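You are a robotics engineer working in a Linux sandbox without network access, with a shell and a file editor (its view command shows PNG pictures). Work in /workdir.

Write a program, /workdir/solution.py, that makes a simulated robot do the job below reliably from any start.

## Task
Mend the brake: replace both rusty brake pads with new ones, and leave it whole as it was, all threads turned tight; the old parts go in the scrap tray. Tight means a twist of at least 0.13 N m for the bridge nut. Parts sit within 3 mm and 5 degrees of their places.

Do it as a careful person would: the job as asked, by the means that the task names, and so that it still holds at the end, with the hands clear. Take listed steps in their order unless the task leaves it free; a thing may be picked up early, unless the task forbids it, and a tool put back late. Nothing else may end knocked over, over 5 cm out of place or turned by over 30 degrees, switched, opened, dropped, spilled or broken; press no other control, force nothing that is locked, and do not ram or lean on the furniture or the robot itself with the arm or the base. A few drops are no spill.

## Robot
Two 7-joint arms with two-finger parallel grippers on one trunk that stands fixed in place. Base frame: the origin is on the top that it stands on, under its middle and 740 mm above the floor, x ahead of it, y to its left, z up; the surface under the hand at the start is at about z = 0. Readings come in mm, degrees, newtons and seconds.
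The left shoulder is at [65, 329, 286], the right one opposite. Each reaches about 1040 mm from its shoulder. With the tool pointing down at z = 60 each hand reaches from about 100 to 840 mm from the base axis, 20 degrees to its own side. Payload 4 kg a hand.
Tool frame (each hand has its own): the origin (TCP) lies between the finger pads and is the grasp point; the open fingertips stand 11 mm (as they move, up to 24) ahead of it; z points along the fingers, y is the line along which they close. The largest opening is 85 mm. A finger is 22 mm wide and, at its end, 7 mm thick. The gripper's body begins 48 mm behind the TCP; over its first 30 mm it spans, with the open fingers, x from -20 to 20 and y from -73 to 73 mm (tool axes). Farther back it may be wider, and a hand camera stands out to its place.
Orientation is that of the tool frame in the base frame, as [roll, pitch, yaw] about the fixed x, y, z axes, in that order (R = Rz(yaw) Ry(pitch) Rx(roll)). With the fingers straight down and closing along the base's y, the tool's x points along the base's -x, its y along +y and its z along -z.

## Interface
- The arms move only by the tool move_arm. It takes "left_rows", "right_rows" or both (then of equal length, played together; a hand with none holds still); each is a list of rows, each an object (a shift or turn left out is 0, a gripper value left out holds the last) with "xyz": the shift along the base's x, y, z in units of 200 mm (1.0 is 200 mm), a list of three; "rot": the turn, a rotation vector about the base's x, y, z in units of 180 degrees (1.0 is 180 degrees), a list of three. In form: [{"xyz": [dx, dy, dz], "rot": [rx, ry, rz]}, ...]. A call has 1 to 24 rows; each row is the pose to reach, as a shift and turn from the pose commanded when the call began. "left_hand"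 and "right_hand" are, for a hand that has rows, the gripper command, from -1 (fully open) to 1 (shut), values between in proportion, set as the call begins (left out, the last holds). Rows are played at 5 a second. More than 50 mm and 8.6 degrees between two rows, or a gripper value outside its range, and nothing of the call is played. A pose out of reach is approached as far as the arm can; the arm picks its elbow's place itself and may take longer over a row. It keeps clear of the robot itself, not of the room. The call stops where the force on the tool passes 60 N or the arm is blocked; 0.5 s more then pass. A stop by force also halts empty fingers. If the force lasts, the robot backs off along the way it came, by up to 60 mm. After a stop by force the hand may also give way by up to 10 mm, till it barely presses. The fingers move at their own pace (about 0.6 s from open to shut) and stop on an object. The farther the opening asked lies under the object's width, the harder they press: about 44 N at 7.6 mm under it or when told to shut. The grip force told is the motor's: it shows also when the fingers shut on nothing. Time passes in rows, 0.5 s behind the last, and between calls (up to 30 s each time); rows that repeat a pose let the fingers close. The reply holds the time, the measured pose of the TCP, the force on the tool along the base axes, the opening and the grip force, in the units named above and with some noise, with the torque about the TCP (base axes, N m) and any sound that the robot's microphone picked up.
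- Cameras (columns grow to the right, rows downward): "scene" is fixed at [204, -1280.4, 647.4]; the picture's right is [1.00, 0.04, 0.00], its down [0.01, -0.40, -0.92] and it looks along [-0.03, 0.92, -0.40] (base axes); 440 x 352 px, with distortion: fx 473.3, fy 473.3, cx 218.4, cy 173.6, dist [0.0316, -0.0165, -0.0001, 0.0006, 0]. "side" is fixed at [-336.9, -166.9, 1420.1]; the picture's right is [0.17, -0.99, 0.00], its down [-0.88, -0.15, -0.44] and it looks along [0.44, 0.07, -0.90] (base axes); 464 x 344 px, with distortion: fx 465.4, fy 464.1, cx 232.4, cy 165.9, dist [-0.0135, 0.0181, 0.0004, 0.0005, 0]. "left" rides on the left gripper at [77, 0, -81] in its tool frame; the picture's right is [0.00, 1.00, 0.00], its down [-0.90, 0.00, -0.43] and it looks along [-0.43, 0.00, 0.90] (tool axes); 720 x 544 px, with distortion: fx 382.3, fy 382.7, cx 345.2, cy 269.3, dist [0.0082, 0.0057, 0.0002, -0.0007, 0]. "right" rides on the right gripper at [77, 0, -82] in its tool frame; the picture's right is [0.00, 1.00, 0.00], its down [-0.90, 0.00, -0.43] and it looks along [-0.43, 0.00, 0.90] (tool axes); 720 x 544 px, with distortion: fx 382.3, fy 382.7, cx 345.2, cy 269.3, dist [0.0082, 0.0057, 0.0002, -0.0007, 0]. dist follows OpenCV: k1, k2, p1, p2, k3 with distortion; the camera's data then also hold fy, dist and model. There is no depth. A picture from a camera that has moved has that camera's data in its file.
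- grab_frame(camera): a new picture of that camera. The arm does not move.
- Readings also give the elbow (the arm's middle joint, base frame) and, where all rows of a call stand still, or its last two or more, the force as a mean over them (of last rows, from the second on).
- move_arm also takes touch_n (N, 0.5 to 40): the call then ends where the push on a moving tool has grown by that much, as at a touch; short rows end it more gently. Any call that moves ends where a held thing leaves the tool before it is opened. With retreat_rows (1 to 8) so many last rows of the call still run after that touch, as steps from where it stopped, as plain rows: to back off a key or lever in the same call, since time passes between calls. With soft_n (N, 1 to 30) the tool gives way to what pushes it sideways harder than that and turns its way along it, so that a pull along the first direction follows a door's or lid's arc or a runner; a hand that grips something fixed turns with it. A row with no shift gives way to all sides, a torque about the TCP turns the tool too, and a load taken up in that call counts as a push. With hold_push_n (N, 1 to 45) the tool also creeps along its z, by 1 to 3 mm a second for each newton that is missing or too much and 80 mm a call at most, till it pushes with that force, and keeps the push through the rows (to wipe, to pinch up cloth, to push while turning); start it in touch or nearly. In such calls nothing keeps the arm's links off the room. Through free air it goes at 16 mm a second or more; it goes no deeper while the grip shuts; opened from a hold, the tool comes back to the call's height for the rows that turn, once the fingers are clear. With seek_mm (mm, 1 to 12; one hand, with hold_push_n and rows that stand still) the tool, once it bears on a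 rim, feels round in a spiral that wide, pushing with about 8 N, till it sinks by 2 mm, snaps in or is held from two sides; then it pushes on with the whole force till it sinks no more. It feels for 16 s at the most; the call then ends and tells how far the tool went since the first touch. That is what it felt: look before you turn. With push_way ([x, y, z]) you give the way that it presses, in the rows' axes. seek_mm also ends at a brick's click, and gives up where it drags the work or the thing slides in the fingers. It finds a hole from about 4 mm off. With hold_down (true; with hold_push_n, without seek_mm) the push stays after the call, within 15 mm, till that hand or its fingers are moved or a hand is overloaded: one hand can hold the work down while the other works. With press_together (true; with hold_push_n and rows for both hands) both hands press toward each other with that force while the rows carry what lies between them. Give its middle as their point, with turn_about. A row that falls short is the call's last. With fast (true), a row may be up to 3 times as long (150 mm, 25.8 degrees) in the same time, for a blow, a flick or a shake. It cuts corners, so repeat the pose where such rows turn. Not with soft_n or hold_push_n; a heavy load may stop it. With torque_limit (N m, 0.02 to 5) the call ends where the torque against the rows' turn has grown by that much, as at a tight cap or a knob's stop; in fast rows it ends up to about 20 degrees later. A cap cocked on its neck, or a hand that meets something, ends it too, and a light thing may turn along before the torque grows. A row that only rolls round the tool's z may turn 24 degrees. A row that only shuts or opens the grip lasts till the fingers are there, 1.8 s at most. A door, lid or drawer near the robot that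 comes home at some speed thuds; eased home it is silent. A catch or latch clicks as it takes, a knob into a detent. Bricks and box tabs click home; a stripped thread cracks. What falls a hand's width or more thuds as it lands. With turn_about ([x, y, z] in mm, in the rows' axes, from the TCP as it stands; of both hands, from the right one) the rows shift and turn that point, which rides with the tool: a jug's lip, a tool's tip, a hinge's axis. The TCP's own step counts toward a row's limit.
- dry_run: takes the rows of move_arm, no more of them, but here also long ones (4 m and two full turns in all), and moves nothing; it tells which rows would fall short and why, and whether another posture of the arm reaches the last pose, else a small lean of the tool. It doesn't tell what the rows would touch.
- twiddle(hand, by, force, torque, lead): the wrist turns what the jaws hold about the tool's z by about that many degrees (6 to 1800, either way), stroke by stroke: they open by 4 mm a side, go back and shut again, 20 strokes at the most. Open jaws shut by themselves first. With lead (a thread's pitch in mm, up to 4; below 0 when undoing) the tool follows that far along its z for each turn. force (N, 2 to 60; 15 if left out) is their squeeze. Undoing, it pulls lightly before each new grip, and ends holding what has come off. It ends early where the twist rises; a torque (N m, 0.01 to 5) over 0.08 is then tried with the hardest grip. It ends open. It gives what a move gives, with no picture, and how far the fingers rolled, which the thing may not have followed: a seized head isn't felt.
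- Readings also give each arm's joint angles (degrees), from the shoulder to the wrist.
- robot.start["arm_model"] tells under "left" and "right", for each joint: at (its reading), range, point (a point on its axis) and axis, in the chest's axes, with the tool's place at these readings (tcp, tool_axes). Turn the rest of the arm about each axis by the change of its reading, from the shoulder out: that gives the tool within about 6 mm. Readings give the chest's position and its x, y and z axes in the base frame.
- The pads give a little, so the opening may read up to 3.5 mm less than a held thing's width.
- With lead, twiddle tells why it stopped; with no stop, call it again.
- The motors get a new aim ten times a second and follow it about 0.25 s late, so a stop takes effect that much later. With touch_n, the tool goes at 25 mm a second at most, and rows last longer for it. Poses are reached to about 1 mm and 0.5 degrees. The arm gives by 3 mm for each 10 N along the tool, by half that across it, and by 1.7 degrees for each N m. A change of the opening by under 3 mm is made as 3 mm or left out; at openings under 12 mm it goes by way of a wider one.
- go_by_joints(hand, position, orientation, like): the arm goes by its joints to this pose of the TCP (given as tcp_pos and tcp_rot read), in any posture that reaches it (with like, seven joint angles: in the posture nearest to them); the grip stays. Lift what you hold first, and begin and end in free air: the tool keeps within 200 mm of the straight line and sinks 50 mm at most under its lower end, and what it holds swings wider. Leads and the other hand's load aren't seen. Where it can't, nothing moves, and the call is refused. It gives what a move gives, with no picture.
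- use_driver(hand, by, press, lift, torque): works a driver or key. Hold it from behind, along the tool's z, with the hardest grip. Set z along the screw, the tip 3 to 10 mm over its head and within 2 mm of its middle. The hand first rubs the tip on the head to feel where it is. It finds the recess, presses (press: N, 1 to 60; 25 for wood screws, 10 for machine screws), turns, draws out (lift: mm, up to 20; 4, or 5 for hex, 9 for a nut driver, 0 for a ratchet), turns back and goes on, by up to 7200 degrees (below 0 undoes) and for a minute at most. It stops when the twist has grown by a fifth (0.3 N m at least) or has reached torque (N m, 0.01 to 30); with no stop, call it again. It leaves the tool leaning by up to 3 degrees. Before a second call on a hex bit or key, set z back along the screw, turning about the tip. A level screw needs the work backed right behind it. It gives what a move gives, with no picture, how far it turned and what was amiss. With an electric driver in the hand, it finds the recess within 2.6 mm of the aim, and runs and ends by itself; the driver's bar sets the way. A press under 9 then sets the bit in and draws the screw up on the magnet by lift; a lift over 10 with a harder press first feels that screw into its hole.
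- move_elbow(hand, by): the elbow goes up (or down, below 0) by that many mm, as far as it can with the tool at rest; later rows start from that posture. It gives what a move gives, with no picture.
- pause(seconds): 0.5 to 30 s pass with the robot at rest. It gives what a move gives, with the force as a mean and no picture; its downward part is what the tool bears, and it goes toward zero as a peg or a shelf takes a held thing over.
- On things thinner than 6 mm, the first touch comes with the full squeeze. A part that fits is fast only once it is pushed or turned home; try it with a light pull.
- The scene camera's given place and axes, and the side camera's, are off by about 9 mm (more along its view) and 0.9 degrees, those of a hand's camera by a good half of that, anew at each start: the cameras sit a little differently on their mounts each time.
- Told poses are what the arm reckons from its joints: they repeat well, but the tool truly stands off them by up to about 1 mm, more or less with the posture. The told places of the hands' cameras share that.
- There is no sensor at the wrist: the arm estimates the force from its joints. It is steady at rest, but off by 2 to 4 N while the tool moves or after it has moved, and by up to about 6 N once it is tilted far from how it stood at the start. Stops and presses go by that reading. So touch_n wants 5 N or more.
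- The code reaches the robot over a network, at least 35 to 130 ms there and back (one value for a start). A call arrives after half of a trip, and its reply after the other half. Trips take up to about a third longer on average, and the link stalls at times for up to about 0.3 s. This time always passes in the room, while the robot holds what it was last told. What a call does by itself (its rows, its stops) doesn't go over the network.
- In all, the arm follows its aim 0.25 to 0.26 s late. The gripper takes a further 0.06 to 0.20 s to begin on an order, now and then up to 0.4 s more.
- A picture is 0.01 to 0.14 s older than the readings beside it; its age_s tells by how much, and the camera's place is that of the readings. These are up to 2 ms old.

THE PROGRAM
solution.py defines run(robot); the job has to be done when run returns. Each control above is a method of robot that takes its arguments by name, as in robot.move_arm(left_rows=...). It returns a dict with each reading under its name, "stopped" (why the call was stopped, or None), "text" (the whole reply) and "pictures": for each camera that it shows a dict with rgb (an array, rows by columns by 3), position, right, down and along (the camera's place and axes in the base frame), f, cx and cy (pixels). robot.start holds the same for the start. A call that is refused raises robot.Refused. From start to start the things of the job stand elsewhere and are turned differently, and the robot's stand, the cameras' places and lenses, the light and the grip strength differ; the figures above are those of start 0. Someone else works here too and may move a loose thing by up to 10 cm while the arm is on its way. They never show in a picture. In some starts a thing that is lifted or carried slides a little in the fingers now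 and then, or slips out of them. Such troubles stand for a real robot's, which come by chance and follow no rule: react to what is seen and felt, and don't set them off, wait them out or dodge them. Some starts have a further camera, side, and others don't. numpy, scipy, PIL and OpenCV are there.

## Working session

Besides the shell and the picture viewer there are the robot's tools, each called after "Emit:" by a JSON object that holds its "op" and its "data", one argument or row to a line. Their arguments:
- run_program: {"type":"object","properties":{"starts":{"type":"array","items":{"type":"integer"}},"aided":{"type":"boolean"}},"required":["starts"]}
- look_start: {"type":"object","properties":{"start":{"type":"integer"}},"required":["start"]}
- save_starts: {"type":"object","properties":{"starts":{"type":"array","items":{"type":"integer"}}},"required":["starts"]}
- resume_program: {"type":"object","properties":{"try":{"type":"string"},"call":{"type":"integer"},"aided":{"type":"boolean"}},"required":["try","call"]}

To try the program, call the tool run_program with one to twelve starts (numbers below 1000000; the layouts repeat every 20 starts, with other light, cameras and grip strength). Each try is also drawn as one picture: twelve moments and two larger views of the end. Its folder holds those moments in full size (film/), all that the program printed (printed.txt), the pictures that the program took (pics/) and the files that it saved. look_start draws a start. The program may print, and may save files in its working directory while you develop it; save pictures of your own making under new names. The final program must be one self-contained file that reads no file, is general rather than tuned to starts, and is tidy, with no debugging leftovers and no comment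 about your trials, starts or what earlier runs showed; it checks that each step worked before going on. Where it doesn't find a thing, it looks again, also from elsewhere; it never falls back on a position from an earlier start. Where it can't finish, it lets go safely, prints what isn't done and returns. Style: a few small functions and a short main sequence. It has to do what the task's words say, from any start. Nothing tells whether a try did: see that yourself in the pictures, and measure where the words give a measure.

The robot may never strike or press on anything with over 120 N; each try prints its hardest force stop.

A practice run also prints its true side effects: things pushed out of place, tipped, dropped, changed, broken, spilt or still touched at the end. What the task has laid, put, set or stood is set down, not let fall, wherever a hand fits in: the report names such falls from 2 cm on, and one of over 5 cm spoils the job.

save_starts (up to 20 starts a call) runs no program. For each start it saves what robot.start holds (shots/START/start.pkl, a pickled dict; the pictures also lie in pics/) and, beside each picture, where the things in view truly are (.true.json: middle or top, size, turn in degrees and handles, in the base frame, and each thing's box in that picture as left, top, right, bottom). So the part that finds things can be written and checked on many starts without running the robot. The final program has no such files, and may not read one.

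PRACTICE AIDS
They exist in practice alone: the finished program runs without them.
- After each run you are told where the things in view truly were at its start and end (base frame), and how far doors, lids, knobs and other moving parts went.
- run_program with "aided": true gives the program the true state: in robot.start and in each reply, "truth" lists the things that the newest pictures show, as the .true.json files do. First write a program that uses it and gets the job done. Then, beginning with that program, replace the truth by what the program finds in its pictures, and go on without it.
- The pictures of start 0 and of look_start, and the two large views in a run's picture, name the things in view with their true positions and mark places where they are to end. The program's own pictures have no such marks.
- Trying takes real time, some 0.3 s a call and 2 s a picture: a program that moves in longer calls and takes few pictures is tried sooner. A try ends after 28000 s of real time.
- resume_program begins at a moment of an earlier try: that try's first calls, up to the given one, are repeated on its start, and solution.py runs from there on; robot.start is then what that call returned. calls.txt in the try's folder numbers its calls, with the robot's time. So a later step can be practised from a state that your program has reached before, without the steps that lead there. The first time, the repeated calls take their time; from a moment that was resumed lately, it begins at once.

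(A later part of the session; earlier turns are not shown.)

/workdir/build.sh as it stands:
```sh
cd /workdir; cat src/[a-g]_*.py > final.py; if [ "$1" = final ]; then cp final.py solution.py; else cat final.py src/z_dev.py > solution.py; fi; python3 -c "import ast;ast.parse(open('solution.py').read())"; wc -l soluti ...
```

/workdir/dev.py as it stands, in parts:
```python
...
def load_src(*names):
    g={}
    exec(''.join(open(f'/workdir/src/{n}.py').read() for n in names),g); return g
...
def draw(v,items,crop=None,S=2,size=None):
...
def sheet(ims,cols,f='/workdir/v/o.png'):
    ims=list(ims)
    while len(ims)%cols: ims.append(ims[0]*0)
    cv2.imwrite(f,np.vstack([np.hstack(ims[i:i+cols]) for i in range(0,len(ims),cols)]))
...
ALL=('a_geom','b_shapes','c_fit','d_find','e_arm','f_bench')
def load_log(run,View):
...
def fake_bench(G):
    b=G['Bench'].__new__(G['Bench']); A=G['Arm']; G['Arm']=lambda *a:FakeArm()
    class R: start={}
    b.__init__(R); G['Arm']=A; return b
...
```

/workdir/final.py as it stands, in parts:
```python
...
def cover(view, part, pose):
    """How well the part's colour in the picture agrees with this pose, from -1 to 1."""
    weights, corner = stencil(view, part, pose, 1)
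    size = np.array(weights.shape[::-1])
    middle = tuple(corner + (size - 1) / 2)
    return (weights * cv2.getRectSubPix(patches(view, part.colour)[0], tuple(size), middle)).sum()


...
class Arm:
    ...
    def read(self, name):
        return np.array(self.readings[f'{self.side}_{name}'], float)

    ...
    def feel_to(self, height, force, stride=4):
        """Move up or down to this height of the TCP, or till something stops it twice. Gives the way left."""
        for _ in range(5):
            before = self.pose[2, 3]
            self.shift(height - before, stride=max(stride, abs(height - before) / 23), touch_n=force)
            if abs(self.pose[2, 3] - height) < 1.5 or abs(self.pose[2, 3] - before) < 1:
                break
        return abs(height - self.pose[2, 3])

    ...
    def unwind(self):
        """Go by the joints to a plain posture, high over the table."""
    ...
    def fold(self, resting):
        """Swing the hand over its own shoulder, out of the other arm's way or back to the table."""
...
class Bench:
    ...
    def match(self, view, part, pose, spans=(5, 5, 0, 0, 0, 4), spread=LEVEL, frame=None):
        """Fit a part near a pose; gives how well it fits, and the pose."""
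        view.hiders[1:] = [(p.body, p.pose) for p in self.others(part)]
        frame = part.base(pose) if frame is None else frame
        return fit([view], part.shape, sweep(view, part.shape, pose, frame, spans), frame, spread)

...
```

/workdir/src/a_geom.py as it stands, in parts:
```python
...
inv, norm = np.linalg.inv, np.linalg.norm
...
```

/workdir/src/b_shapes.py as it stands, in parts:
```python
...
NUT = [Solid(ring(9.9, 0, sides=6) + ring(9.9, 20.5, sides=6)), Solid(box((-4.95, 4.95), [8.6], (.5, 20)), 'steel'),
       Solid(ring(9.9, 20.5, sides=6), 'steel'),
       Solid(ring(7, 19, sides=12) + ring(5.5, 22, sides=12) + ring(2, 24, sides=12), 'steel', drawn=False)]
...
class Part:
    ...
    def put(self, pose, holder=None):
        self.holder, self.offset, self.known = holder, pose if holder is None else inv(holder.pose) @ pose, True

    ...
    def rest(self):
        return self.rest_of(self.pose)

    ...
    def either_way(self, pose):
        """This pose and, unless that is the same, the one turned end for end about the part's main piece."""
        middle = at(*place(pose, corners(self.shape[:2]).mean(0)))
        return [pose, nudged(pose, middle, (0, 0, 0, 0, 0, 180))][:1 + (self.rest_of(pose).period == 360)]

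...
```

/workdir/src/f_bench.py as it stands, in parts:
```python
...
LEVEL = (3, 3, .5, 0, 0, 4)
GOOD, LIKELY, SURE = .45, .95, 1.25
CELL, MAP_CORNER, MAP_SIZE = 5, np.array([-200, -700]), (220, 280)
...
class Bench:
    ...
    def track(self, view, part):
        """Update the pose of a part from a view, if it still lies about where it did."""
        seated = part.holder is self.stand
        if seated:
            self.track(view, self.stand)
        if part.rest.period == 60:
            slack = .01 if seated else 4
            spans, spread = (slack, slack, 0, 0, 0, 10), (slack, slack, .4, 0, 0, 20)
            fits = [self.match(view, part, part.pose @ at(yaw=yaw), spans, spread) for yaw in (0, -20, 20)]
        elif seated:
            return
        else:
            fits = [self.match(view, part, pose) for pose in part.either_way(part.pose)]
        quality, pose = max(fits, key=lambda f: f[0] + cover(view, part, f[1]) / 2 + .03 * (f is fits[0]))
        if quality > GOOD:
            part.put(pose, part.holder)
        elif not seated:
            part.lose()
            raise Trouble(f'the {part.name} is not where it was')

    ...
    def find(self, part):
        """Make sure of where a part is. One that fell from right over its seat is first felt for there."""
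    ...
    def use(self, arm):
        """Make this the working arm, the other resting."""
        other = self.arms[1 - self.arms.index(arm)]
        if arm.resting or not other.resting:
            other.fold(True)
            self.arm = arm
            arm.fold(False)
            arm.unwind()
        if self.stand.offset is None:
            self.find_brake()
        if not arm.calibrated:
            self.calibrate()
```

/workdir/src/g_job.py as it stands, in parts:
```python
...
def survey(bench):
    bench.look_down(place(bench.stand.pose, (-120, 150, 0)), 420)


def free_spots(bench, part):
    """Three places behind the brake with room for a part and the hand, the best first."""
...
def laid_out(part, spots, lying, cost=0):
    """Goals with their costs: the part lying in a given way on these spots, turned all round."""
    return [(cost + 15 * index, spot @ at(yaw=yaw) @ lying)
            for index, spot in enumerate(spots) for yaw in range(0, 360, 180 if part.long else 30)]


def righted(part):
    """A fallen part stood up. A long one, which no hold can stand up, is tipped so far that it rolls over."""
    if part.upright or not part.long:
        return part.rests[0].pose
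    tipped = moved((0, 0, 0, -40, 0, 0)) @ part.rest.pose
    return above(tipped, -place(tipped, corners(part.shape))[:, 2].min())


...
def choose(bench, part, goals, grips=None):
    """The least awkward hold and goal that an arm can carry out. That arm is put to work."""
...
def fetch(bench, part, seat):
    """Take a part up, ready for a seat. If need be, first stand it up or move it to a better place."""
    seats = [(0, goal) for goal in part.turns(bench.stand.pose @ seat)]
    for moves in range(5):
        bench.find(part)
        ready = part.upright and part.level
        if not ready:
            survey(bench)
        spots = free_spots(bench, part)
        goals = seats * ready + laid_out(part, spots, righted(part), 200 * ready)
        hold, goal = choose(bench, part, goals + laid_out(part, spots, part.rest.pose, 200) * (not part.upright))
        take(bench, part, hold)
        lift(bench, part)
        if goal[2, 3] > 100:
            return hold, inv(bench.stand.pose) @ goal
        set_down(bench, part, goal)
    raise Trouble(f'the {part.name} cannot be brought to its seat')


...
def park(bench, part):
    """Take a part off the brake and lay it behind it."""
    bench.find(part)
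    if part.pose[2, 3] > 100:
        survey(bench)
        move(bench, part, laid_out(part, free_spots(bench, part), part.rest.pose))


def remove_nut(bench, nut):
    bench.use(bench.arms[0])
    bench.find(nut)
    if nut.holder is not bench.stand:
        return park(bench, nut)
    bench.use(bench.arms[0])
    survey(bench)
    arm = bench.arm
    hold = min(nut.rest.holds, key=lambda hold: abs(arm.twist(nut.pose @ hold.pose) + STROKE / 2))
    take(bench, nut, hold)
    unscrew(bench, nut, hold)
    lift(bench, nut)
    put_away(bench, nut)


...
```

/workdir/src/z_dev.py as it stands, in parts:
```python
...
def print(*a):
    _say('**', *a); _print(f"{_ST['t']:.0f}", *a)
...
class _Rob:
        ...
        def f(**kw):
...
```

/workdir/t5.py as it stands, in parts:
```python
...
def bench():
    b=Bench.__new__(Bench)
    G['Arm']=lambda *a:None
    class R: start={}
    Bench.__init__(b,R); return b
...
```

```bash
cd /workdir && grep -vE "  fit brake|dry " runs/015_start12/trace.txt | head -130 | cut -c1-170; grep -c " dry " runs/015_*/trace.txt
```

```text
0 #0 ===== use  cpu 0
28 #8   search brake at  [(1.14, '[-1.5  1.3 -0.3] 0.1'), (1.14, '[-1.6  1.3 -0.5] 0.1')]
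36 #16 calibrated left [ 75.08   2.32 -81.87 -19.58 -19.74  88.3 ] err [0.2 0.8 0. ] 0.2
36 #16 ===== find new pad cpu 1
44 #23   search new pad at [-249  110  450] [(0.77, '[-12.1   2.7  -7.2] 170.5'), (0.61, '[-0.3 -0.6 -8.1] -4.2')]
50 #29 measure new pad 1.32 [192  70   8] err [ 0.7  0.3 -0. ] -0.4
50 #29 ===== find new pad cpu 3
55 #32   search new pad at [160  32 399] [(1.2, '[ 0.8 -0.4 -7.6] 0.1'), (1.15, '[-8.1  1.3 -8.2] -179.5')]
59 #38 measure new pad 1.23 [206 124   8] err [-0.5  0.2  0. ] -1.0
63 #41   search new pad at [-170   79  400] []
66 #44   search new pad at [ -1   2 401] []
68 #47   search new pad at [  1 219 400] []
72 #50   search new pad at [102   5 398] [(1.17, '[-7.3  1.1 -7.7] 179.6'), (1.05, '[ 1.4 -1.5 -7.9] 0.2')]
76 #53   search new pad at [-250  220  401] []
79 #56   search new pad at [-100 -129  400] []
79 #56 ===== find scrap tray cpu 5
82 #59   search scrap tray at [-170   79  400] [(1.9, '[-0.1 -3.1  1.9] 0.1')]
86 #65 measure scrap tray 1.78 [-269   10    0] err [-0.6 -0.4 -0.5] 0.2
86 #65 ===== remove_nut bridge nut cpu 6
91 #70   fit bridge nut z307 q0.47 err [-0.3  1.3  0.1] 5.2
93 #72   fit bridge nut z235 q0.59 err [-0.1  0.8 -0. ] -1.2
94 #73   !! left hand out of reach, approached as far as the arm can: row 1 (row 1: joint 3, 7 at its end (1 is at the shoulder); short by 5.0 mm and 4.0 degrees)
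94 #73 ** the left arm did not get to [200.  -2. 225.]
114 #82   fit bridge nut z305 q0.63 err [ 0.   0.8 -0.1] -0.7
115 #84   fit bridge nut z236 q0.63 err [ 0.1  1.2 -0.2] 1.7
120 #88   took bridge nut 17.3 [ 0.9 -1.4  0. ]
206 #118   load bridge nut q0.61 [-0.  -0.   0.2  0.  -0.  -0. ] err [-0.2  0.2  0.3] -0.0
206 #119 choose left bridge nut w17 rest0>0 lean 0>0 twist 130 -14 [-47   0 236] [-60 180   0] cpu 8
211 #121   load bridge nut q0.46 [0. 0. 0. 0. 0. 0.] err [-0.   0.4  0.8] -0.2
217 #127   fit bridge nut z79 q0.48 err [-0.3 -0.3 -0.5] 6.5
217 #127 ===== remove_nut bridge nut cpu 8
224 #132   fit bridge nut z305 q0.44 err [-0.6  1.5 -0.3] -29.7
225 #134   fit bridge nut z235 q0.57 err [-0.3  1.2 -0.3] -1.0
231 #138   took bridge nut 17.3 [-0.2 -2.   0.7]
331 #174   load bridge nut q0.46 [-0.   0.  -0.8 -0.   0.   0. ] err [-0.6 -0.3 -0.3] -0.1
331 #175 choose left bridge nut w17 rest0>0 lean 0>0 twist 131 9 [ 46   0 234] [-140  170    0] cpu 10
335 #177   load bridge nut q0.55 [ 0.   0.   1.3  0.  -0.   0. ] err [-0.4 -0.1  0.7] 0.5
341 #183   fit bridge nut z78 q0.75 err [-0.4  0.5 -0.4] -0.6
341 #183 ===== park bridge cpu 10
345 #187 choose left bridge w22 rest0>0 lean 0>0 twist -21 -47 [  0   0 156] [-10 240   0] cpu 10
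347 #189   fit bridge z292 q0.00 err [-0.6  0.2 -0.2] 0.3
349 #191   fit bridge z221 q0.00 err [-0.4  0.4 -0.2] 0.3
354 #195   took bridge 22.1 [-0.9  0.8  2.3]
357 #198   load bridge q0.83 [ 0.   0.2  1.2  0.  -0.3 -0. ] err [-0.7  1.3  0.9] 0.2
360 #200   load bridge q0.73 [-0.   0.1 -0.2  0.   0.2  0. ] err [-0.4  0.9  1.4] 0.2
367 #206   fit bridge z76 q0.70 err [-0.7  0.8 -0.3] 0.1
367 #206 ===== park clip cpu 12
370 #210 choose left clip w20 rest0>0 lean 0>0 twist -24 -56 [  0   0 154] [-20 300   0] cpu 12
372 #212   fit clip z288 q0.00 err [-0.3  0.3  0. ] 0.3
373 #214   fit clip z220 q0.00 err [-0.5  0.5 -0.1] 0.2
378 #218   took clip 19.9 [-1.2 -0.8 -0.5]
381 #221   load clip q0.82 [-0.8  0.3  0.   0.   0.2  0.2] err [-0.   1.5 -0.4] 0.4
385 #223   load clip q0.74 [ 0.5 -0.   0.1 -0.   0.2  0. ] err [-0.1  0.5  0.2] 0.5
392 #229   fit clip z76 q0.88 err [-0.2  1.3 -0.2] 0.6
392 #229 ===== scrap rusty pad cpu 14
392 #230 choose left rusty pad w5 rest0>0 lean 15>15 twist -14 -35 [  0 -12 111] [-233   33    4] cpu 18
398 #232   fit rusty pad z294 q0.00 err [-0.6  0.3  0. ] 0.3
400 #234   fit rusty pad z224 q0.00 err [-0.7  0.5 -0. ] 0.4
405 #238   took rusty pad 4.8 [1.1 0.7 0.3]
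406 #239   !! stopped in row 7 (left hand): the held thing left the tool; 
406 #239 ** the rusty pad slipped out of the fingers
416 #244 choose left rusty pad w5 rest0>0 lean 15>15 twist -14 -35 [  0 -12 111] [-233   34    4] cpu 22
422 #246   fit rusty pad z294 q0.00 err [-0.3  0.6  0. ] 0.3
424 #248   fit rusty pad z224 q0.00 err [-0.5  0.8 -0.2] 0.4
429 #252   took rusty pad 4.8 [0.3 1.1 0.5]
433 #255   load rusty pad q0.86 [ 0.1  0.1 -0.5  0.1  0.4  0. ] err [ 0.2  1.  -0.2] 0.4
436 #257   load rusty pad q0.89 [ 0.2 -0.   0.   0.  -0.6  0. ] err [-0.2  1.4 -0.4] -0.0
436 #257   fit scrap tray z138 q0.75 err [-0.3 -3.  -0.3] 0.2
442 #263   fit rusty pad z127 q0.88 err [-0.5  1.2 -0. ] 0.6
442 #263 ===== scrap rusty pad cpu 23
442 #264 choose left rusty pad w24 rest0>0 lean 15>15 twist 59 18 [  0  12 111] [-300   34    4] cpu 28
450 #266   fit rusty pad z294 q0.00 err [ 0.8  0.5 -0.1] 0.6
451 #268   fit rusty pad z224 q0.00 err [ 1.1  0.4 -0.1] 0.8
456 #272   took rusty pad 24.0 [ 0.5 -1.2  0. ]
460 #275   load rusty pad q0.83 [-0.1  0.7  0.6 -0.7  0.  -0. ] err [-0.3  0.5  0.9] 0.8
463 #277   load rusty pad q0.90 [-0.1  1.9  0.3  1.8  0.1 -0.1] err [-1.4  0.1  1.1] 0.3
463 #277   fit scrap tray z136 q0.71 err [ 2.7  0.2 -0.1] 0.1
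469 #283   fit rusty pad z127 q0.65 err [8.2 0.2 0.2] -179.9
469 #283 ===== mount new pad cpu 29
469 #283 Traceback (most recent call last):
  File "solution.py", line 1376, in run
    try: _run(_Rob(robot))
         ~~~~^^^^^^^^^^^^^
  File "solution.py", line 1273, in run
    while steps and attempt(bench, *steps[0][1:]):
                    ~~~~~~~^^^^^^^^^^^^^^^^^^^^^^
  File "solution.py", line 1372, in attempt
    _say('=====', _ST['step'], f'cpu {_tm.process_time():.0f}'); return _attempt(bench, step, *args)
                                                                        ~~~~~~~~^^^^^^^^^^^^^^^^^^^^
  File "solution.py", line 1254, in attempt
    step(bench, *args)
    ~~~~^^^^^^^^^^^^^^
  File "solution.py", line 1216, in mount
    _, seat = fetch(bench, part, seat)
              ~~~~~^^^^^^^^^^^^^^^^^^^
  File "solution.py", line 1062, in fetch
    goals = seats * ready + laid_out(part, spots, righted(part), 200 * ready)
            ~~~~~~^~~~~~~
TypeError: can't multiply sequence by non-int of type 'numpy.bool'

runs/015_start0/trace.txt:0
runs/015_start12/trace.txt:4
runs/015_start13/trace.txt:8
```

```bash
cd /workdir && cat >> dev.py <<'E'
def bench_at(G,v):
    b=fake_bench(G); b.arm=v.arm; v.arm.load=None
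    for p,(known,pose,h) in zip(b.parts,v.l['parts']):
        if pose is not None:
            p.put(pose,{'stand':b.stand,'arm':v.arm,None:None}[h]); p.known=known
            if h=='arm': v.arm.load=p
    return b
PI=dict(stand=0,tray=1,bridge=2,clip=3,nut0=4,nut1=5,old0=6,old1=7,new0=8,new1=9)
E
cat > t16.py <<'E'
from dev import *
G=load_src(*ALL); ims=[]
for a in sys.argv[1:]:
    run,n,k=a.split(':'); L,V=load_log(run,G['View']); v=V[int(n)]; b=bench_at(G,v); part=b.parts[PI[k]]
    ims.append(cv2.resize(draw(v,[(part.shape,part.pose)],S=1),(320,320)))
    for pose in part.either_way(part.pose):
        q,p=b.match(v,part,pose); c=G['cover'](v,part,p); print(a,round(q,2),round(c,2),G['step_of'](np.linalg.inv(pose)@p))
        im=draw(v,[(part.shape,p)],320,S=3); cv2.putText(im,f"{n} {q:.2f} {c:.2f}",(3,14),0,.45,(0,255,255),1); ims.append(im)
    ims.append(cv2.resize(np.dstack([(G['patches'](v,part.colour)[0]*255).astype(np.uint8)]*3),(320,320)))
sheet(ims,4)
E
python3 t16.py 015_start12:283:old1 015_start12:263:old0; grep -hE "fit rusty pad z1[0-9][0-9] |measure new|\*\*|choose .* pad" runs/015_start{0,13}/trace.txt | cut -c1-150
```

```text
015_start12:283:old1 0.65 0.13 [-0.86 -1.5  -0.1   0.    0.   -0.16]
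015_start12:283:old1 0.64 0.33 [ 0.88  1.6  -0.03  0.    0.   -0.12]
015_start12:263:old0 0.88 0.68 [ 0.49  0.06 -0.01  0.    0.    0.45]
015_start12:263:old0 0.5 0.68 [ 0.05 -0.04 -0.02  0.    0.    0.57]
42 #23 measure new pad 1.33 [204 -57   8] err [-0.5  0.3  0. ] -0.2
48 #32 measure new pad 1.38 [183  -5   8] err [-0.5 -0.4  0. ] -0.3
411 #216 choose right rusty pad w5 rest0>0 lean 0>0 twist 23 19 [  0 -12 111] [-235   32    4] cpu 17
435 #235   fit rusty pad z125 q0.87 err [-0.3 -1.4 -0. ] -0.4
435 #236 choose right rusty pad w5 rest0>0 lean 15>15 twist 33 20 [  0  12 111] [-306   31    4] cpu 22
462 #255   fit rusty pad z132 q0.77 err [-0.5 -0.7 -0. ] -0.4
57 #41 measure new pad 0.18 [-131 -296    0] err [-325.5  354.8   -8. ] 91.0
65 #50 measure new pad 1.50 [243  82   8] err [-1.5 -0.4  0. ] 0.5
73 #59 measure new pad 1.43 [223  30   8] err [-1.2 -0.7  0. ] -0.3
385 #224 choose left rusty pad w5 rest0>0 lean 0>0 twist -9 -30 [  0 -12 111] [-234   33    4] cpu 19
412 #243   fit rusty pad z125 q0.86 err [ 0.3  0.6 -0. ] -0.2
412 #244 choose left rusty pad w24 rest0>0 lean 15>15 twist 67 32 [  0  12 111] [-302   34    4] cpu 24
439 #263   fit rusty pad z127 q0.65 err [-0.5 -0.1  0.1] -0.1
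```

View /workdir/v/o.png

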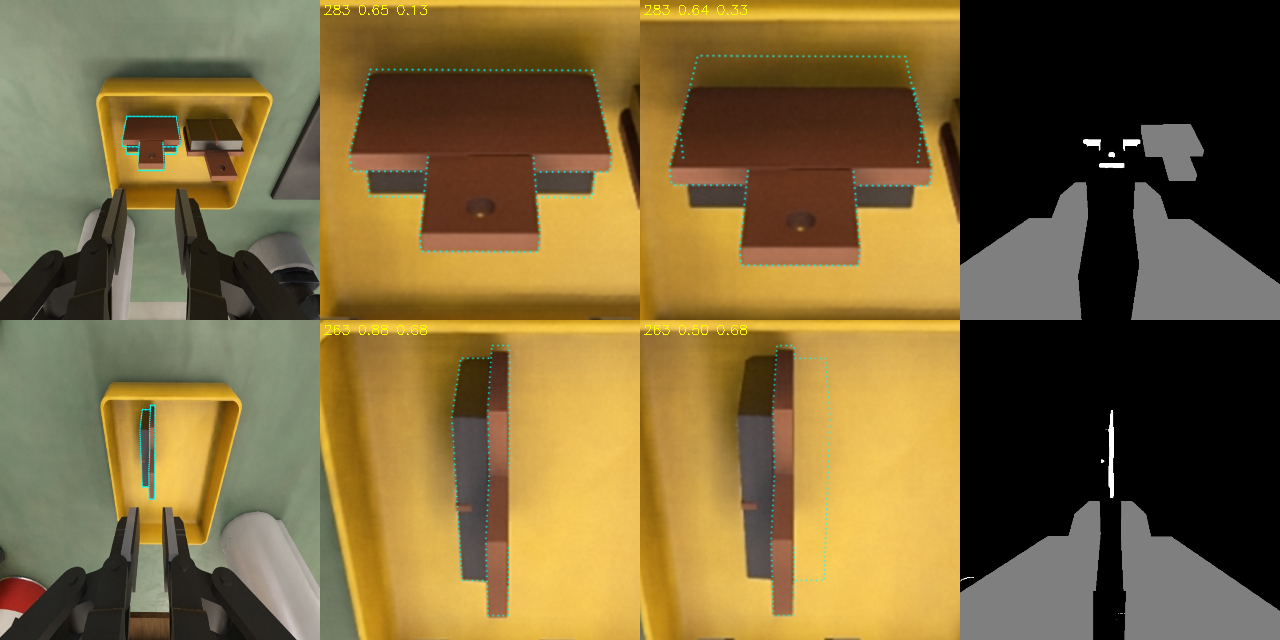

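```bash
cd /workdir && python3 - <<'E'
p='src/f_bench.py'; s=open(p).read()
s=s.replace("""        quality, pose = max(fits, key=lambda f: f[0] + cover(view, part, f[1]) / 2 + .03 * (f is fits[0]))
""","""        bias = .03 if part.shape is NUT else .12
        quality, pose = max(fits, key=lambda f: f[0] + cover(view, part, f[1]) / 2 + bias * (f is fits[0]))
""")
s=s.replace("GOOD, LIKELY, SURE = .45, .95, 1.25","GOOD, LIKELY, SURE = .45, .95, 1.2")
s=s.replace('''        """Make this the working arm, the other resting."""
        other = self.arms[1 - self.arms.index(arm)]
        if arm.resting or not other.resting:
            other.fold(True)
            self.arm = arm
            arm.fold(False)
            arm.unwind()
''','''        """Make this the working arm, the other resting. Unless it carries something, it takes a plain posture."""
        self.arms[1 - self.arms.index(arm)].fold(True)
        self.arm = arm
        arm.fold(False)
        if not arm.load:
            arm.unwind()
''')
open(p,'w').write(s)
p='src/g_job.py'; s=open(p).read()
s=s.replace("""        ready = part.upright and part.level
        if not ready:
            survey(bench)
        spots = free_spots(bench, part)
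        goals = seats * ready + laid_out(part, spots, righted(part), 200 * ready)
        hold, goal = choose(bench, part, goals + laid_out(part, spots, part.rest.pose, 200) * (not part.upright))
""","""        ready = part.upright and part.level
        if not ready:
            survey(bench)
        spots = free_spots(bench, part)
        goals = seats if ready else laid_out(part, spots, righted(part))
        hold, goal = choose(bench, part, goals + laid_out(part, spots, part.rest.pose, 200))
""").replace("    for moves in range(5):\n        bench.find(part)","    for _ in range(5):\n        bench.find(part)")
s=s.replace("""    bench.use(bench.arms[0])
    bench.find(nut)
    if nut.holder is not bench.stand:
        return park(bench, nut)
    bench.use(bench.arms[0])
    survey(bench)
    arm = bench.arm
""","""    bench.find(nut)
    if nut.holder is not bench.stand:
        return park(bench, nut)
    arm = bench.arms[0]
    bench.use(arm)
    survey(bench)
""")
s=s.replace("""    remove_nut(bench, nut)
    hold, _ =""","""    remove_nut(bench, nut)
    bench.use(bench.arms[0])
    hold, _ =""")
open(p,'w').write(s)
E
sh build.sh
```

```text
1378 solution.py
```

Emit:
{"op": "run_program", "data": {
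  "starts": [6,12,13,15,16,17,19],
  "aided": true
}}

```text
start 6: the program ran to its end; ended at 1043 s after 595 calls; force stops 0; side effects: none; picture: runs/016_start6/film.png
truly, at the start (base frame, mm): new brake pad middle [49.0, -226.0, 42.0], turned -84.0 degrees; new brake pad middle [105.0, -220.0, 42.0], turned -84.0 degrees; pad retainer clip middle [200.0, -50.0, 164.0], turned -90.0 degrees; black caliper bridge middle [200.0, -50.0, 162.0], turned -90.0 degrees; bridge nut middle [200.0, -3.0, 180.0], turned -90.0 degrees; bridge nut middle [200.0, -97.0, 180.0], turned -90.0 degrees; rusty brake pad middle [188.0, -50.0, 145.0], turned -90.0 degrees; rusty brake pad middle [212.0, -50.0, 145.0], turned 90.0 degrees; scrap top [210.0, 220.0, 4.0], turned -90.0 degrees; brake stand middle [205.0, -50.0, 90.0], turned -90.0 degrees; brake leaflet middle [414.0, -434.0, 133.0], turned -96.0 degrees
truly, at the end (base frame, mm): new brake pad middle [189.0, -50.0, 145.0], turned -90.0 degrees; new brake pad middle [211.0, -50.0, 145.0], turned 90.0 degrees; pad retainer clip middle [200.0, -50.0, 164.0], turned -89.0 degrees; black caliper bridge middle [199.0, -50.0, 162.0], turned -90.0 degrees; bridge nut middle [199.0, -2.0, 180.0], turned -56.0 degrees; bridge nut middle [200.0, -96.0, 180.0], turned 102.0 degrees; rusty brake pad middle [233.0, 183.0, 38.0], turned -90.0 degrees; rusty brake pad middle [233.0, 251.0, 38.0], turned 90.0 degrees; scrap top [210.0, 220.0, 4.0], turned -90.0 degrees
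424 the rusty pad slipped out of the fingers
598 the new pad does not go into its seat
619 the new pad is not where it was
1043 the brake is mended

start 12: the program ran to its end; ended at 862 s after 492 calls; force stops 0; side effects: none; picture: runs/016_start12/film.png
truly, at the start (base frame, mm): new brake pad middle [270.0, -241.0, 42.0], turned -104.0 degrees; new brake pad middle [325.0, -255.0, 42.0], turned -104.0 degrees; pad retainer clip middle [200.0, -50.0, 164.0], turned -90.0 degrees; black caliper bridge middle [200.0, -50.0, 162.0], turned -90.0 degrees; bridge nut middle [200.0, -3.0, 180.0], turned -90.0 degrees; bridge nut middle [200.0, -97.0, 180.0], turned -90.0 degrees; rusty brake pad middle [188.0, -50.0, 145.0], turned -90.0 degrees; rusty brake pad middle [212.0, -50.0, 145.0], turned 90.0 degrees; scrap top [210.0, 220.0, 4.0], turned -90.0 degrees; brake leaflet middle [504.0, -451.0, 133.0], turned -90.0 degrees; brake stand middle [205.0, -50.0, 90.0], turned -90.0 degrees; slotted pad block middle [298.0, -248.0, 11.0], turned -104.0 degrees; black spin-on filter middle [550.0, 370.0, 41.0], turned -90.0 degrees; scrap tray middle [210.0, 220.0, 18.0], turned -90.0 degrees
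truly, at the end (base frame, mm): new brake pad middle [212.0, -47.0, 145.0], turned 90.0 degrees; new brake pad middle [188.0, -47.0, 145.0], turned -89.0 degrees; pad retainer clip middle [201.0, -48.0, 164.0], turned -90.0 degrees; black caliper bridge middle [200.0, -49.0, 162.0], turned -90.0 degrees; bridge nut middle [200.0, -1.0, 180.0], turned -116.0 degrees; bridge nut middle [200.0, -95.0, 180.0], turned -179.0 degrees; rusty brake pad middle [231.0, 184.0, 38.0], turned -90.0 degrees; rusty brake pad middle [234.0, 252.0, 38.0], turned 89.0 degrees; scrap top [210.0, 220.0, 4.0], turned -90.0 degrees
405 the rusty pad slipped out of the fingers
862 the brake is mended

start 13: the program ran to its end; ended at 1448 s after 1012 calls; force stops 2, the hardest at 75 N; side effects: none; picture: runs/016_start13/film.png
truly, at the start (base frame, mm): new brake pad middle [180.0, -322.0, 42.0], turned -111.0 degrees; new brake pad middle [232.0, -343.0, 42.0], turned -111.0 degrees; pad retainer clip middle [150.0, -100.0, 164.0], turned -90.0 degrees; black caliper bridge middle [150.0, -100.0, 162.0], turned -90.0 degrees; bridge nut middle [150.0, -53.0, 180.0], turned -90.0 degrees; bridge nut middle [150.0, -147.0, 180.0], turned -90.0 degrees; rusty brake pad middle [138.0, -100.0, 145.0], turned -90.0 degrees; rusty brake pad middle [162.0, -100.0, 145.0], turned 90.0 degrees; scrap top [160.0, 170.0, 4.0], turned -90.0 degrees; brake leaflet middle [435.0, -503.0, 133.0], turned -85.0 degrees; slotted pad block middle [206.0, -333.0, 11.0], turned -111.0 degrees; brake stand middle [155.0, -100.0, 90.0], turned -90.0 degrees
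truly, at the end (base frame, mm): new brake pad middle [162.0, -99.0, 145.0], turned 89.0 degrees; new brake pad middle [138.0, -98.0, 145.0], turned -91.0 degrees; pad retainer clip middle [150.0, -99.0, 164.0], turned -90.0 degrees; black caliper bridge middle [151.0, -100.0, 162.0], turned -91.0 degrees; bridge nut middle [151.0, -52.0, 180.0], turned 118.0 degrees; bridge nut middle [150.0, -146.0, 180.0], turned 114.0 degrees; rusty brake pad middle [142.0, 136.0, 38.0], turned 90.0 degrees; rusty brake pad middle [182.0, 206.0, 38.0], turned 90.0 degrees; scrap top [160.0, 170.0, 4.0], turned -90.0 degrees
417 the rusty pad slipped out of the fingers
435 the fingers did not shut squarely on the rusty pad
472 the rusty pad slipped out of the fingers
531 the rusty pad is not yet in the tray
914 the bridge nut is not where it was
1017 the left arm did not get to [566. 332. 295.]
1080 the left arm did not get to [582. 618. 290.]
1197 the bridge nut is not where it was
1448 the brake is mended

start 15: the program ran to its end; ended at 879 s after 502 calls; force stops 0; side effects: none; picture: runs/016_start15/film.png
truly, at the start (base frame, mm): new brake pad middle [155.0, -284.0, 42.0], turned -88.0 degrees; new brake pad middle [211.0, -282.0, 42.0], turned -88.0 degrees; pad retainer clip middle [200.0, -50.0, 164.0], turned -90.0 degrees; black caliper bridge middle [200.0, -50.0, 162.0], turned -90.0 degrees; bridge nut middle [200.0, -3.0, 180.0], turned -90.0 degrees; bridge nut middle [200.0, -97.0, 180.0], turned -90.0 degrees; rusty brake pad middle [188.0, -50.0, 145.0], turned -90.0 degrees; rusty brake pad middle [212.0, -50.0, 145.0], turned 90.0 degrees; scrap top [210.0, 220.0, 4.0], turned -90.0 degrees; brake stand middle [205.0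, -50.0, 90.0], turned -90.0 degrees; brake leaflet middle [442.0, -341.0, 133.0], turned -87.0 degrees; scrap tray middle [210.0, 220.0, 18.0], turned -90.0 degrees; slotted pad block middle [183.0, -283.0, 11.0], turned -88.0 degrees
truly, at the end (base frame, mm): new brake pad middle [188.0, -49.0, 145.0], turned -90.0 degrees; new brake pad middle [211.0, -50.0, 145.0], turned 90.0 degrees; pad retainer clip middle [201.0, -49.0, 164.0], turned -90.0 degrees; black caliper bridge middle [200.0, -50.0, 162.0], turned -90.0 degrees; bridge nut middle [200.0, -3.0, 180.0], turned -162.0 degrees; bridge nut middle [200.0, -97.0, 180.0], turned -60.0 degrees; rusty brake pad middle [233.0, 184.0, 38.0], turned -90.0 degrees; rusty brake pad middle [234.0, 252.0, 38.0], turned 90.0 degrees; scrap top [210.0, 220.0, 4.0], turned -90.0 degrees
477 the new pad does not seem to sit in its seat
879 the brake is mended

start 16: the program ran to its end; ended at 861 s after 481 calls; force stops 0; side effects: none; picture: runs/016_start16/film.png
truly, at the start (base frame, mm): new brake pad middle [261.0, -297.0, 42.0], turned -105.0 degrees; new brake pad middle [316.0, -311.0, 42.0], turned -105.0 degrees; pad retainer clip middle [200.0, -50.0, 164.0], turned -90.0 degrees; black caliper bridge middle [200.0, -50.0, 162.0], turned -90.0 degrees; bridge nut middle [200.0, -3.0, 180.0], turned -90.0 degrees; bridge nut middle [200.0, -97.0, 180.0], turned -90.0 degrees; rusty brake pad middle [188.0, -50.0, 145.0], turned -90.0 degrees; rusty brake pad middle [212.0, -50.0, 145.0], turned 90.0 degrees; scrap top [210.0, 220.0, 4.0], turned -90.0 degrees; brake leaflet middle [480.0, -409.0, 133.0], turned -92.0 degrees; slotted pad block middle [289.0, -304.0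, 11.0], turned -105.0 degrees; brake stand middle [205.0, -50.0, 90.0], turned -90.0 degrees
truly, at the end (base frame, mm): new brake pad middle [209.0, -48.0, 145.0], turned 90.0 degrees; new brake pad middle [186.0, -48.0, 145.0], turned -90.0 degrees; pad retainer clip middle [198.0, -48.0, 164.0], turned -90.0 degrees; black caliper bridge middle [198.0, -48.0, 162.0], turned -90.0 degrees; bridge nut middle [198.0, -1.0, 180.0], turned -54.0 degrees; bridge nut middle [198.0, -95.0, 180.0], turned 117.0 degrees; rusty brake pad middle [231.0, 183.0, 38.0], turned -90.0 degrees; rusty brake pad middle [234.0, 251.0, 38.0], turned 90.0 degrees; scrap top [210.0, 220.0, 4.0], turned -90.0 degrees
861 the brake is mended

start 17: the program ran to its end; ended at 901 s after 513 calls; force stops 0; side effects: none; picture: runs/016_start17/film.png
truly, at the start (base frame, mm): new brake pad middle [240.0, -332.0, 42.0], turned -90.0 degrees; new brake pad middle [296.0, -333.0, 42.0], turned -90.0 degrees; pad retainer clip middle [200.0, -50.0, 164.0], turned -90.0 degrees; black caliper bridge middle [200.0, -50.0, 162.0], turned -90.0 degrees; bridge nut middle [200.0, -3.0, 180.0], turned -90.0 degrees; bridge nut middle [200.0, -97.0, 180.0], turned -90.0 degrees; rusty brake pad middle [188.0, -50.0, 145.0], turned -90.0 degrees; rusty brake pad middle [212.0, -50.0, 145.0], turned 90.0 degrees; scrap top [210.0, 220.0, 4.0], turned -90.0 degrees; brake leaflet middle [511.0, -357.0, 133.0], turned -89.0 degrees; slotted pad block middle [268.0, -332.0, 11.0], turned -90.0 degrees; black spin-on filter middle [550.0, 370.0, 41.0], turned -90.0 degrees; brake stand middle [205.0, -50.0, 90.0], turned -90.0 degrees
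truly, at the end (base frame, mm): new brake pad middle [210.0, -49.0, 145.0], turned 90.0 degrees; new brake pad middle [186.0, -51.0, 145.0], turned -89.0 degrees; pad retainer clip middle [198.0, -51.0, 164.0], turned -89.0 degrees; black caliper bridge middle [199.0, -50.0, 162.0], turned -90.0 degrees; bridge nut middle [198.0, -3.0, 180.0], turned -174.0 degrees; bridge nut middle [199.0, -97.0, 180.0], turned -179.0 degrees; rusty brake pad middle [233.0, 184.0, 38.0], turned -90.0 degrees; rusty brake pad middle [232.0, 254.0, 38.0], turned 90.0 degrees; scrap top [210.0, 220.0, 4.0], turned -90.0 degrees
490 the new pad does not seem to sit in its seat
901 the brake is mended

start 19: the program ran to its end; ended at 949 s after 647 calls; force stops 0; side effects: none; picture: runs/016_start19/film.png
truly, at the start (base frame, mm): new brake pad middle [433.0, -299.0, 42.0], turned -14.0 degrees; new brake pad middle [447.0, -245.0, 42.0], turned -14.0 degrees; pad retainer clip middle [318.0, -106.0, 164.0], turned -45.0 degrees; black caliper bridge middle [318.0, -106.0, 162.0], turned -45.0 degrees; bridge nut middle [285.0, -73.0, 180.0], turned -45.0 degrees; bridge nut middle [351.0, -139.0, 180.0], turned -45.0 degrees; rusty brake pad middle [310.0, -114.0, 145.0], turned -45.0 degrees; rusty brake pad middle [326.0, -98.0, 145.0], turned 135.0 degrees; scrap top [134.0, 92.0, 4.0], turned -45.0 degrees; brake leaflet middle [701.0, -155.0, 133.0], turned -48.0 degrees; brake stand middle [322.0, -102.0, 90.0], turned -45.0 degrees; slotted pad block middle [440.0, -272.0, 11.0], turned -14.0 degrees
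truly, at the end (base frame, mm): new brake pad middle [323.0, -97.0, 145.0], turned 135.0 degrees; new brake pad middle [306.0, -114.0, 145.0], turned -45.0 degrees; pad retainer clip middle [482.0, 179.0, 10.0], turned -45.0 degrees; black caliper bridge middle [442.0, 120.0, 6.0], turned -45.0 degrees; bridge nut middle [432.0, 35.0, 12.0], turned 45.0 degrees; bridge nut middle [379.0, 85.0, 12.0], turned 106.0 degrees; rusty brake pad middle [176.0, 81.0, 38.0], turned -45.0 degrees; rusty brake pad middle [128.0, 128.0, 38.0], turned 135.0 degrees; scrap top [134.0, 92.0, 4.0], turned -45.0 degrees; brake stand middle [317.0, -102.0, 90.0], turned -45.0 degrees
201 the bridge nut is not where it was
426 the bridge nut is not where it was
738 the new pad does not go into its seat
827 the new pad is not where it was
896 the clip slipped out of the fingers
910 the right arm did not get to [430. 230. 380.]
913 the right arm did not get to [430. 230. 380.]
916 the right arm did not get to [429. 229. 380.]
918 the right arm did not get to [429. 228. 380.]
920 the right arm did not get to [428. 228. 380.]
923 the right arm did not get to [428. 227. 380.]
926 the right arm did not get to [428. 226. 380.]
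928 the right arm did not get to [427. 225. 380.]
931 the right arm did not get to [427. 225. 380.]
933 the right arm did not get to [426. 224. 380.]
935 the right arm did not get to [425. 224. 380.]
938 the right arm did not get to [425. 223. 380.]
949 not done: put on the clip, put on the bridge, screw on a nut, screw on a nut
```

```bash
cd /workdir; cat > tr.sh <<'E'
# tr.sh RUN from to  : trace between two sim times
awk -v a=$2 -v b=$3 '$1>=a && $1<=b' /workdir/runs/$1/trace.txt | grep -vE "  fit brake|  dry |search .* \[\]$|q0.00 " | cut -c1-${4:-165}
E
echo "--- 19"; sh tr.sh 016_start19 192 235; echo ...; sh tr.sh 016_start19 418 445; echo ...; sh tr.sh 016_start19 560 915
```

```text
--- 19
195 #98   load bridge nut q0.40 [-0.  0.  0. -0.  0. -0.] err [-0.9  0.7 -0.8] -0.6
201 #104   fit bridge nut z77 q0.31 err [-0.9  0.9 -0.3] 0.1
201 #104 ** the bridge nut is not where it was
218 #112   search bridge nut at [-19 179 399] [(1.16, '[-195.7  398.2   -3.6] rest1'), (1.13, '[-192.2  397.5   -3.8] rest1')]
225 #118 measure bridge nut 0.74 [-416  322    0] err [-181.3  380.8    0. ] -15.3
231 #124 measure bridge nut 0.72 [-420  321    0] err [-184.7  382.9    0. ] 24.9
...
419 #246   load bridge nut q0.50 [-0.  -0.   1.1  0.   0.  -0. ] err [-0.7  0.4  0.6] -0.4
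426 #252   fit bridge nut z76 q0.32 err [-0.7 -0.1 -0.2] -0.4
426 #252 ** the bridge nut is not where it was
443 #260   search bridge nut at [-91 181 401] [(1.18, '[-141.3  344.8   -3.1] rest1'), (1.12, '[-139.6  343.8   -3. ] rest1')]
...
565 #390   took clip 20.1 [ 0.7 -0.5  0.5]
568 #393   load clip q0.91 [-0.2 -0.1 -0.1  0.   0.5 -0.1] err [-0.8  0.4 -0.2] 0.4
572 #395   load clip q0.74 [ 1.4 -0.1 -0.2  0.   0.  -0.1] err [ 0.5 -0.3 -0.6] -0.4
579 #401   fit clip z76 q0.88 err [-1.1  0.9 -0. ] 0.2
579 #401 ===== scrap rusty pad cpu 46
587 #404 choose left rusty pad w5 rest0>0 lean 0>0 twist 17 22 [  0 -12 111] [-234   36    4] cpu 49
595 #412   took rusty pad 4.8 [0.4 0.5 1. ]
599 #415   load rusty pad q0.80 [-0.8 -0.2 -7.  -0.1  0.1 -0. ] err [-2.1  1.1 -0.9] 0.6
602 #417   load rusty pad q0.82 [ 1.4 -0.  -0.1 -0.  -1.5 -0. ] err [-1.4  1.3 -0.9] 0.1
602 #417   fit scrap tray z142 q0.80 err [ 2.6 -2.3 -0.4] 0.1
609 #423   fit rusty pad z132 q0.85 err [-0.6  0.8 -0. ] 0.4
609 #423 ===== scrap rusty pad cpu 51
616 #426 choose left rusty pad w5 rest0>0 lean 15>15 twist 12 19 [  0  12 111] [-301   37    4] cpu 55
626 #434   took rusty pad 4.8 [ 0.2 -1.4  0.3]
631 #437   load rusty pad q0.78 [ 1.2  0.1 -1.7  0.  -1.   0.1] err [-1.   0.8  2.3] -0.4
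635 #439   load rusty pad q0.85 [ 1.   0.1 -1.3  0.  -1.4  0. ] err [-1.1  1.2  0.6] 0.2
635 #439   fit scrap tray z140 q0.89 err [ 0.2 -0.1 -0.2] 0.1
642 #445   fit rusty pad z132 q0.55 err [-0.2  0.3  0.1] 0.7
642 #445 ===== mount new pad cpu 56
649 #449 choose left new pad w5 rest0>0 lean 15>15 twist 49 21 [197 -12   0] [  0 -12 111] cpu 59
652 #451   fit new pad z184 q0.72 err [-1.4  0.7 -8. ] 0.5
653 #453   fit new pad z112 q0.60 err [-3.6  0.9 -8. ] -0.5
658 #457   took new pad 4.8 [ 0.3  0.1 -0.4]
662 #460   load new pad q0.75 [ 2.8 -0.4  8.1 -0.1 -0.6 -0.1] err [-1.5  0.8  0.3] -0.5
665 #462   load new pad q0.85 [ 0.6 -0.  -0.   0.  -0.4  0. ] err [-0.8  0.9  0.1] -0.3
666 #464   load new pad q0.79 [ 0.1 -0.   0.2 -0.   0.3 -0. ] err [-1.3  0.8 -0.4] 0.2
683 #469   !! the left tool went since the first touch: [-3.0, 2.3, 0.0] | stopped in row 3 (left hand): it sank and bears again, or is held from two sides; 
688 #473   load new pad q0.80 [ 0.4  0.   0.1  0.  -0.5  0. ] err [-0.2  0.8  1.1] -0.5
690 #475   load new pad q0.82 [-0.1 -0.1 -0.3 -0.   0.  -0. ] err [-0.6  0.6  0.3] -0.4
713 #480   !! the left tool went since the first touch: [-1.9, 1.0, 0.1]
718 #484   load new pad q0.85 [ 0.4  0.  -0.2  0.  -0.4  0. ] err [-0.2  1.4  0. ] 0.3
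720 #486   load new pad q0.82 [ 0.  -0.  -0.4  0.  -0.   0. ] err [-0.4  0.6 -0.3] -0.4
734 #492   !! the left tool went since the first touch: [1.2, 2.1, -0.1] | stopped in row 3 (left hand): it sank and bears again, or is held from two sides; 
738 #494 ** the new pad does not go into its seat
746 #501 choose left new pad w5 rest0>0 lean 0>13 twist -2 85 [-129  154  353] [-220  240    0] cpu 63
750 #503   load new pad q0.71 [-0.1  0.  -0.1  0.  -0.4  0. ] err [-1.2 -0.6 -0.5] -0.5
756 #509   fit new pad z116 q0.77 err [-0.4 -0.3 -0.1] -0.3
765 #512 choose left new pad w5 rest0>0 lean 0>0 twist 70 18 [-219  241    0] [  0 -12 111] cpu 65
768 #514   fit new pad z180 q0.71 err [-0.1 -0.5 -0.1] -0.3
769 #516   fit new pad z112 q0.79 err [-0.2 -0.5 -0.1] -0.4
774 #520   took new pad 4.8 [ 0.9 -0.8  1.7]
777 #523   load new pad q0.73 [ 0.1  0.1 -0.3  0.1 -0.6  0. ] err [-0.2 -0.4 -0.6] -0.3
781 #525   load new pad q0.77 [ 0.1  0.1  0.   0.  -0.7  0. ] err [-0.8  0.  -0.2] 0.2
782 #527   load new pad q0.79 [ 0.1 -0.1 -0.2 -0.  -0.5 -0. ] err [-0.4  1.1 -0.1] 0.3
791 #533 inserted new pad 111.1 [ 1.9 -0.3  0. ]
793 #536   sits new pad True [0.76, 0.45, 0.6] err [-1.   0.2 -0.2] 0.3
793 #536 ===== mount new pad cpu 67
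822 #550 calibrated right [ 77.54   6.21 -84.15 -19.94 -19.98  88.18] err [0.5 0.3 0. ] 0.3
822 #551 choose right new pad w5 rest0>0 lean 0>0 twist -16 93 [230 -62   0] [  0  12 111] cpu 69
827 #553   fit new pad z182 q0.40 err [  1.2 -11.9  -8. ] -0.5
827 #553 ** the new pad is not where it was
840 #561   search new pad at [229 -62 400] [(1.38, '[-0.4  1.5 -7.9] 0.3'), (1.16, '[-2.4 -9.  -8.3] -175.6')]
843 #567 measure new pad 1.51 [221 -54   8] err [ 0.7 -0.1  0. ] -0.8
850 #570 choose right new pad w5 rest0>0 lean 0>0 twist -18 93 [221 -54   8] [  0  12 111] cpu 74
853 #572   fit new pad z189 q0.74 err [-0.   0.2 -0. ] -0.7
854 #574   fit new pad z119 q0.64 err [-0.1  0.3 -0.1] -0.5
859 #578   took new pad 4.8 [-1.3  0.3 -0.4]
862 #581   load new pad q0.88 [-1.4  0.1  0.   0.   1.1 -0. ] err [-1.2  0.3  0.6] 0.4
868 #583   load new pad q0.79 [ 0.4 -0.   0.  -0.1 -0.3 -0. ] err [ 1.   0.  -0.6] 0.1
869 #585   load new pad q0.67 [ 1.3 -0.1 -0.6 -0.1 -1.  -0. ] err [ 0.2 -0.2 -0.8] 0.5
875 #589 inserted new pad 110.3 [0.  1.  1.2]
877 #592   sits new pad True [0.78, 0.59, 0.47] err [-0.2  0.5  0.1] 0.3
877 #592 ===== mount clip cpu 76
885 #595 choose right clip w20 rest0>0 lean 0>0 twist -102 -99 [-80 320   0] [  0   0 154] cpu 76
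888 #597   fit clip z135 q0.92 err [-0.8  0.7 -0. ] 0.1
890 #599   fit clip z65 q0.88 err [-0.9  0.7 -0.1] 0.1
894 #603   took clip 20.1 [-0.5  1.4  0.3]
896 #604   !! stopped in row 6 (right hand): the held thing left the tool; 
896 #604 ** the clip slipped out of the fingers
910 #607   !! right hand out of reach, approached as far as the arm can: row 1 (row 1: joint 4 at its end (1 is at the shoulder); short by 34.0 mm and 0.0 degrees)
910 #607 ** the right arm did not get to [430. 230. 380.]
913 #610   !! right hand out of reach, approached as far as the arm can: row 1 (row 1: joint 4 at its end (1 is at the shoulder); short by 30.0 mm and 0.0 degrees)
913 #610 ** the right arm did not get to [430. 230. 380.]
```

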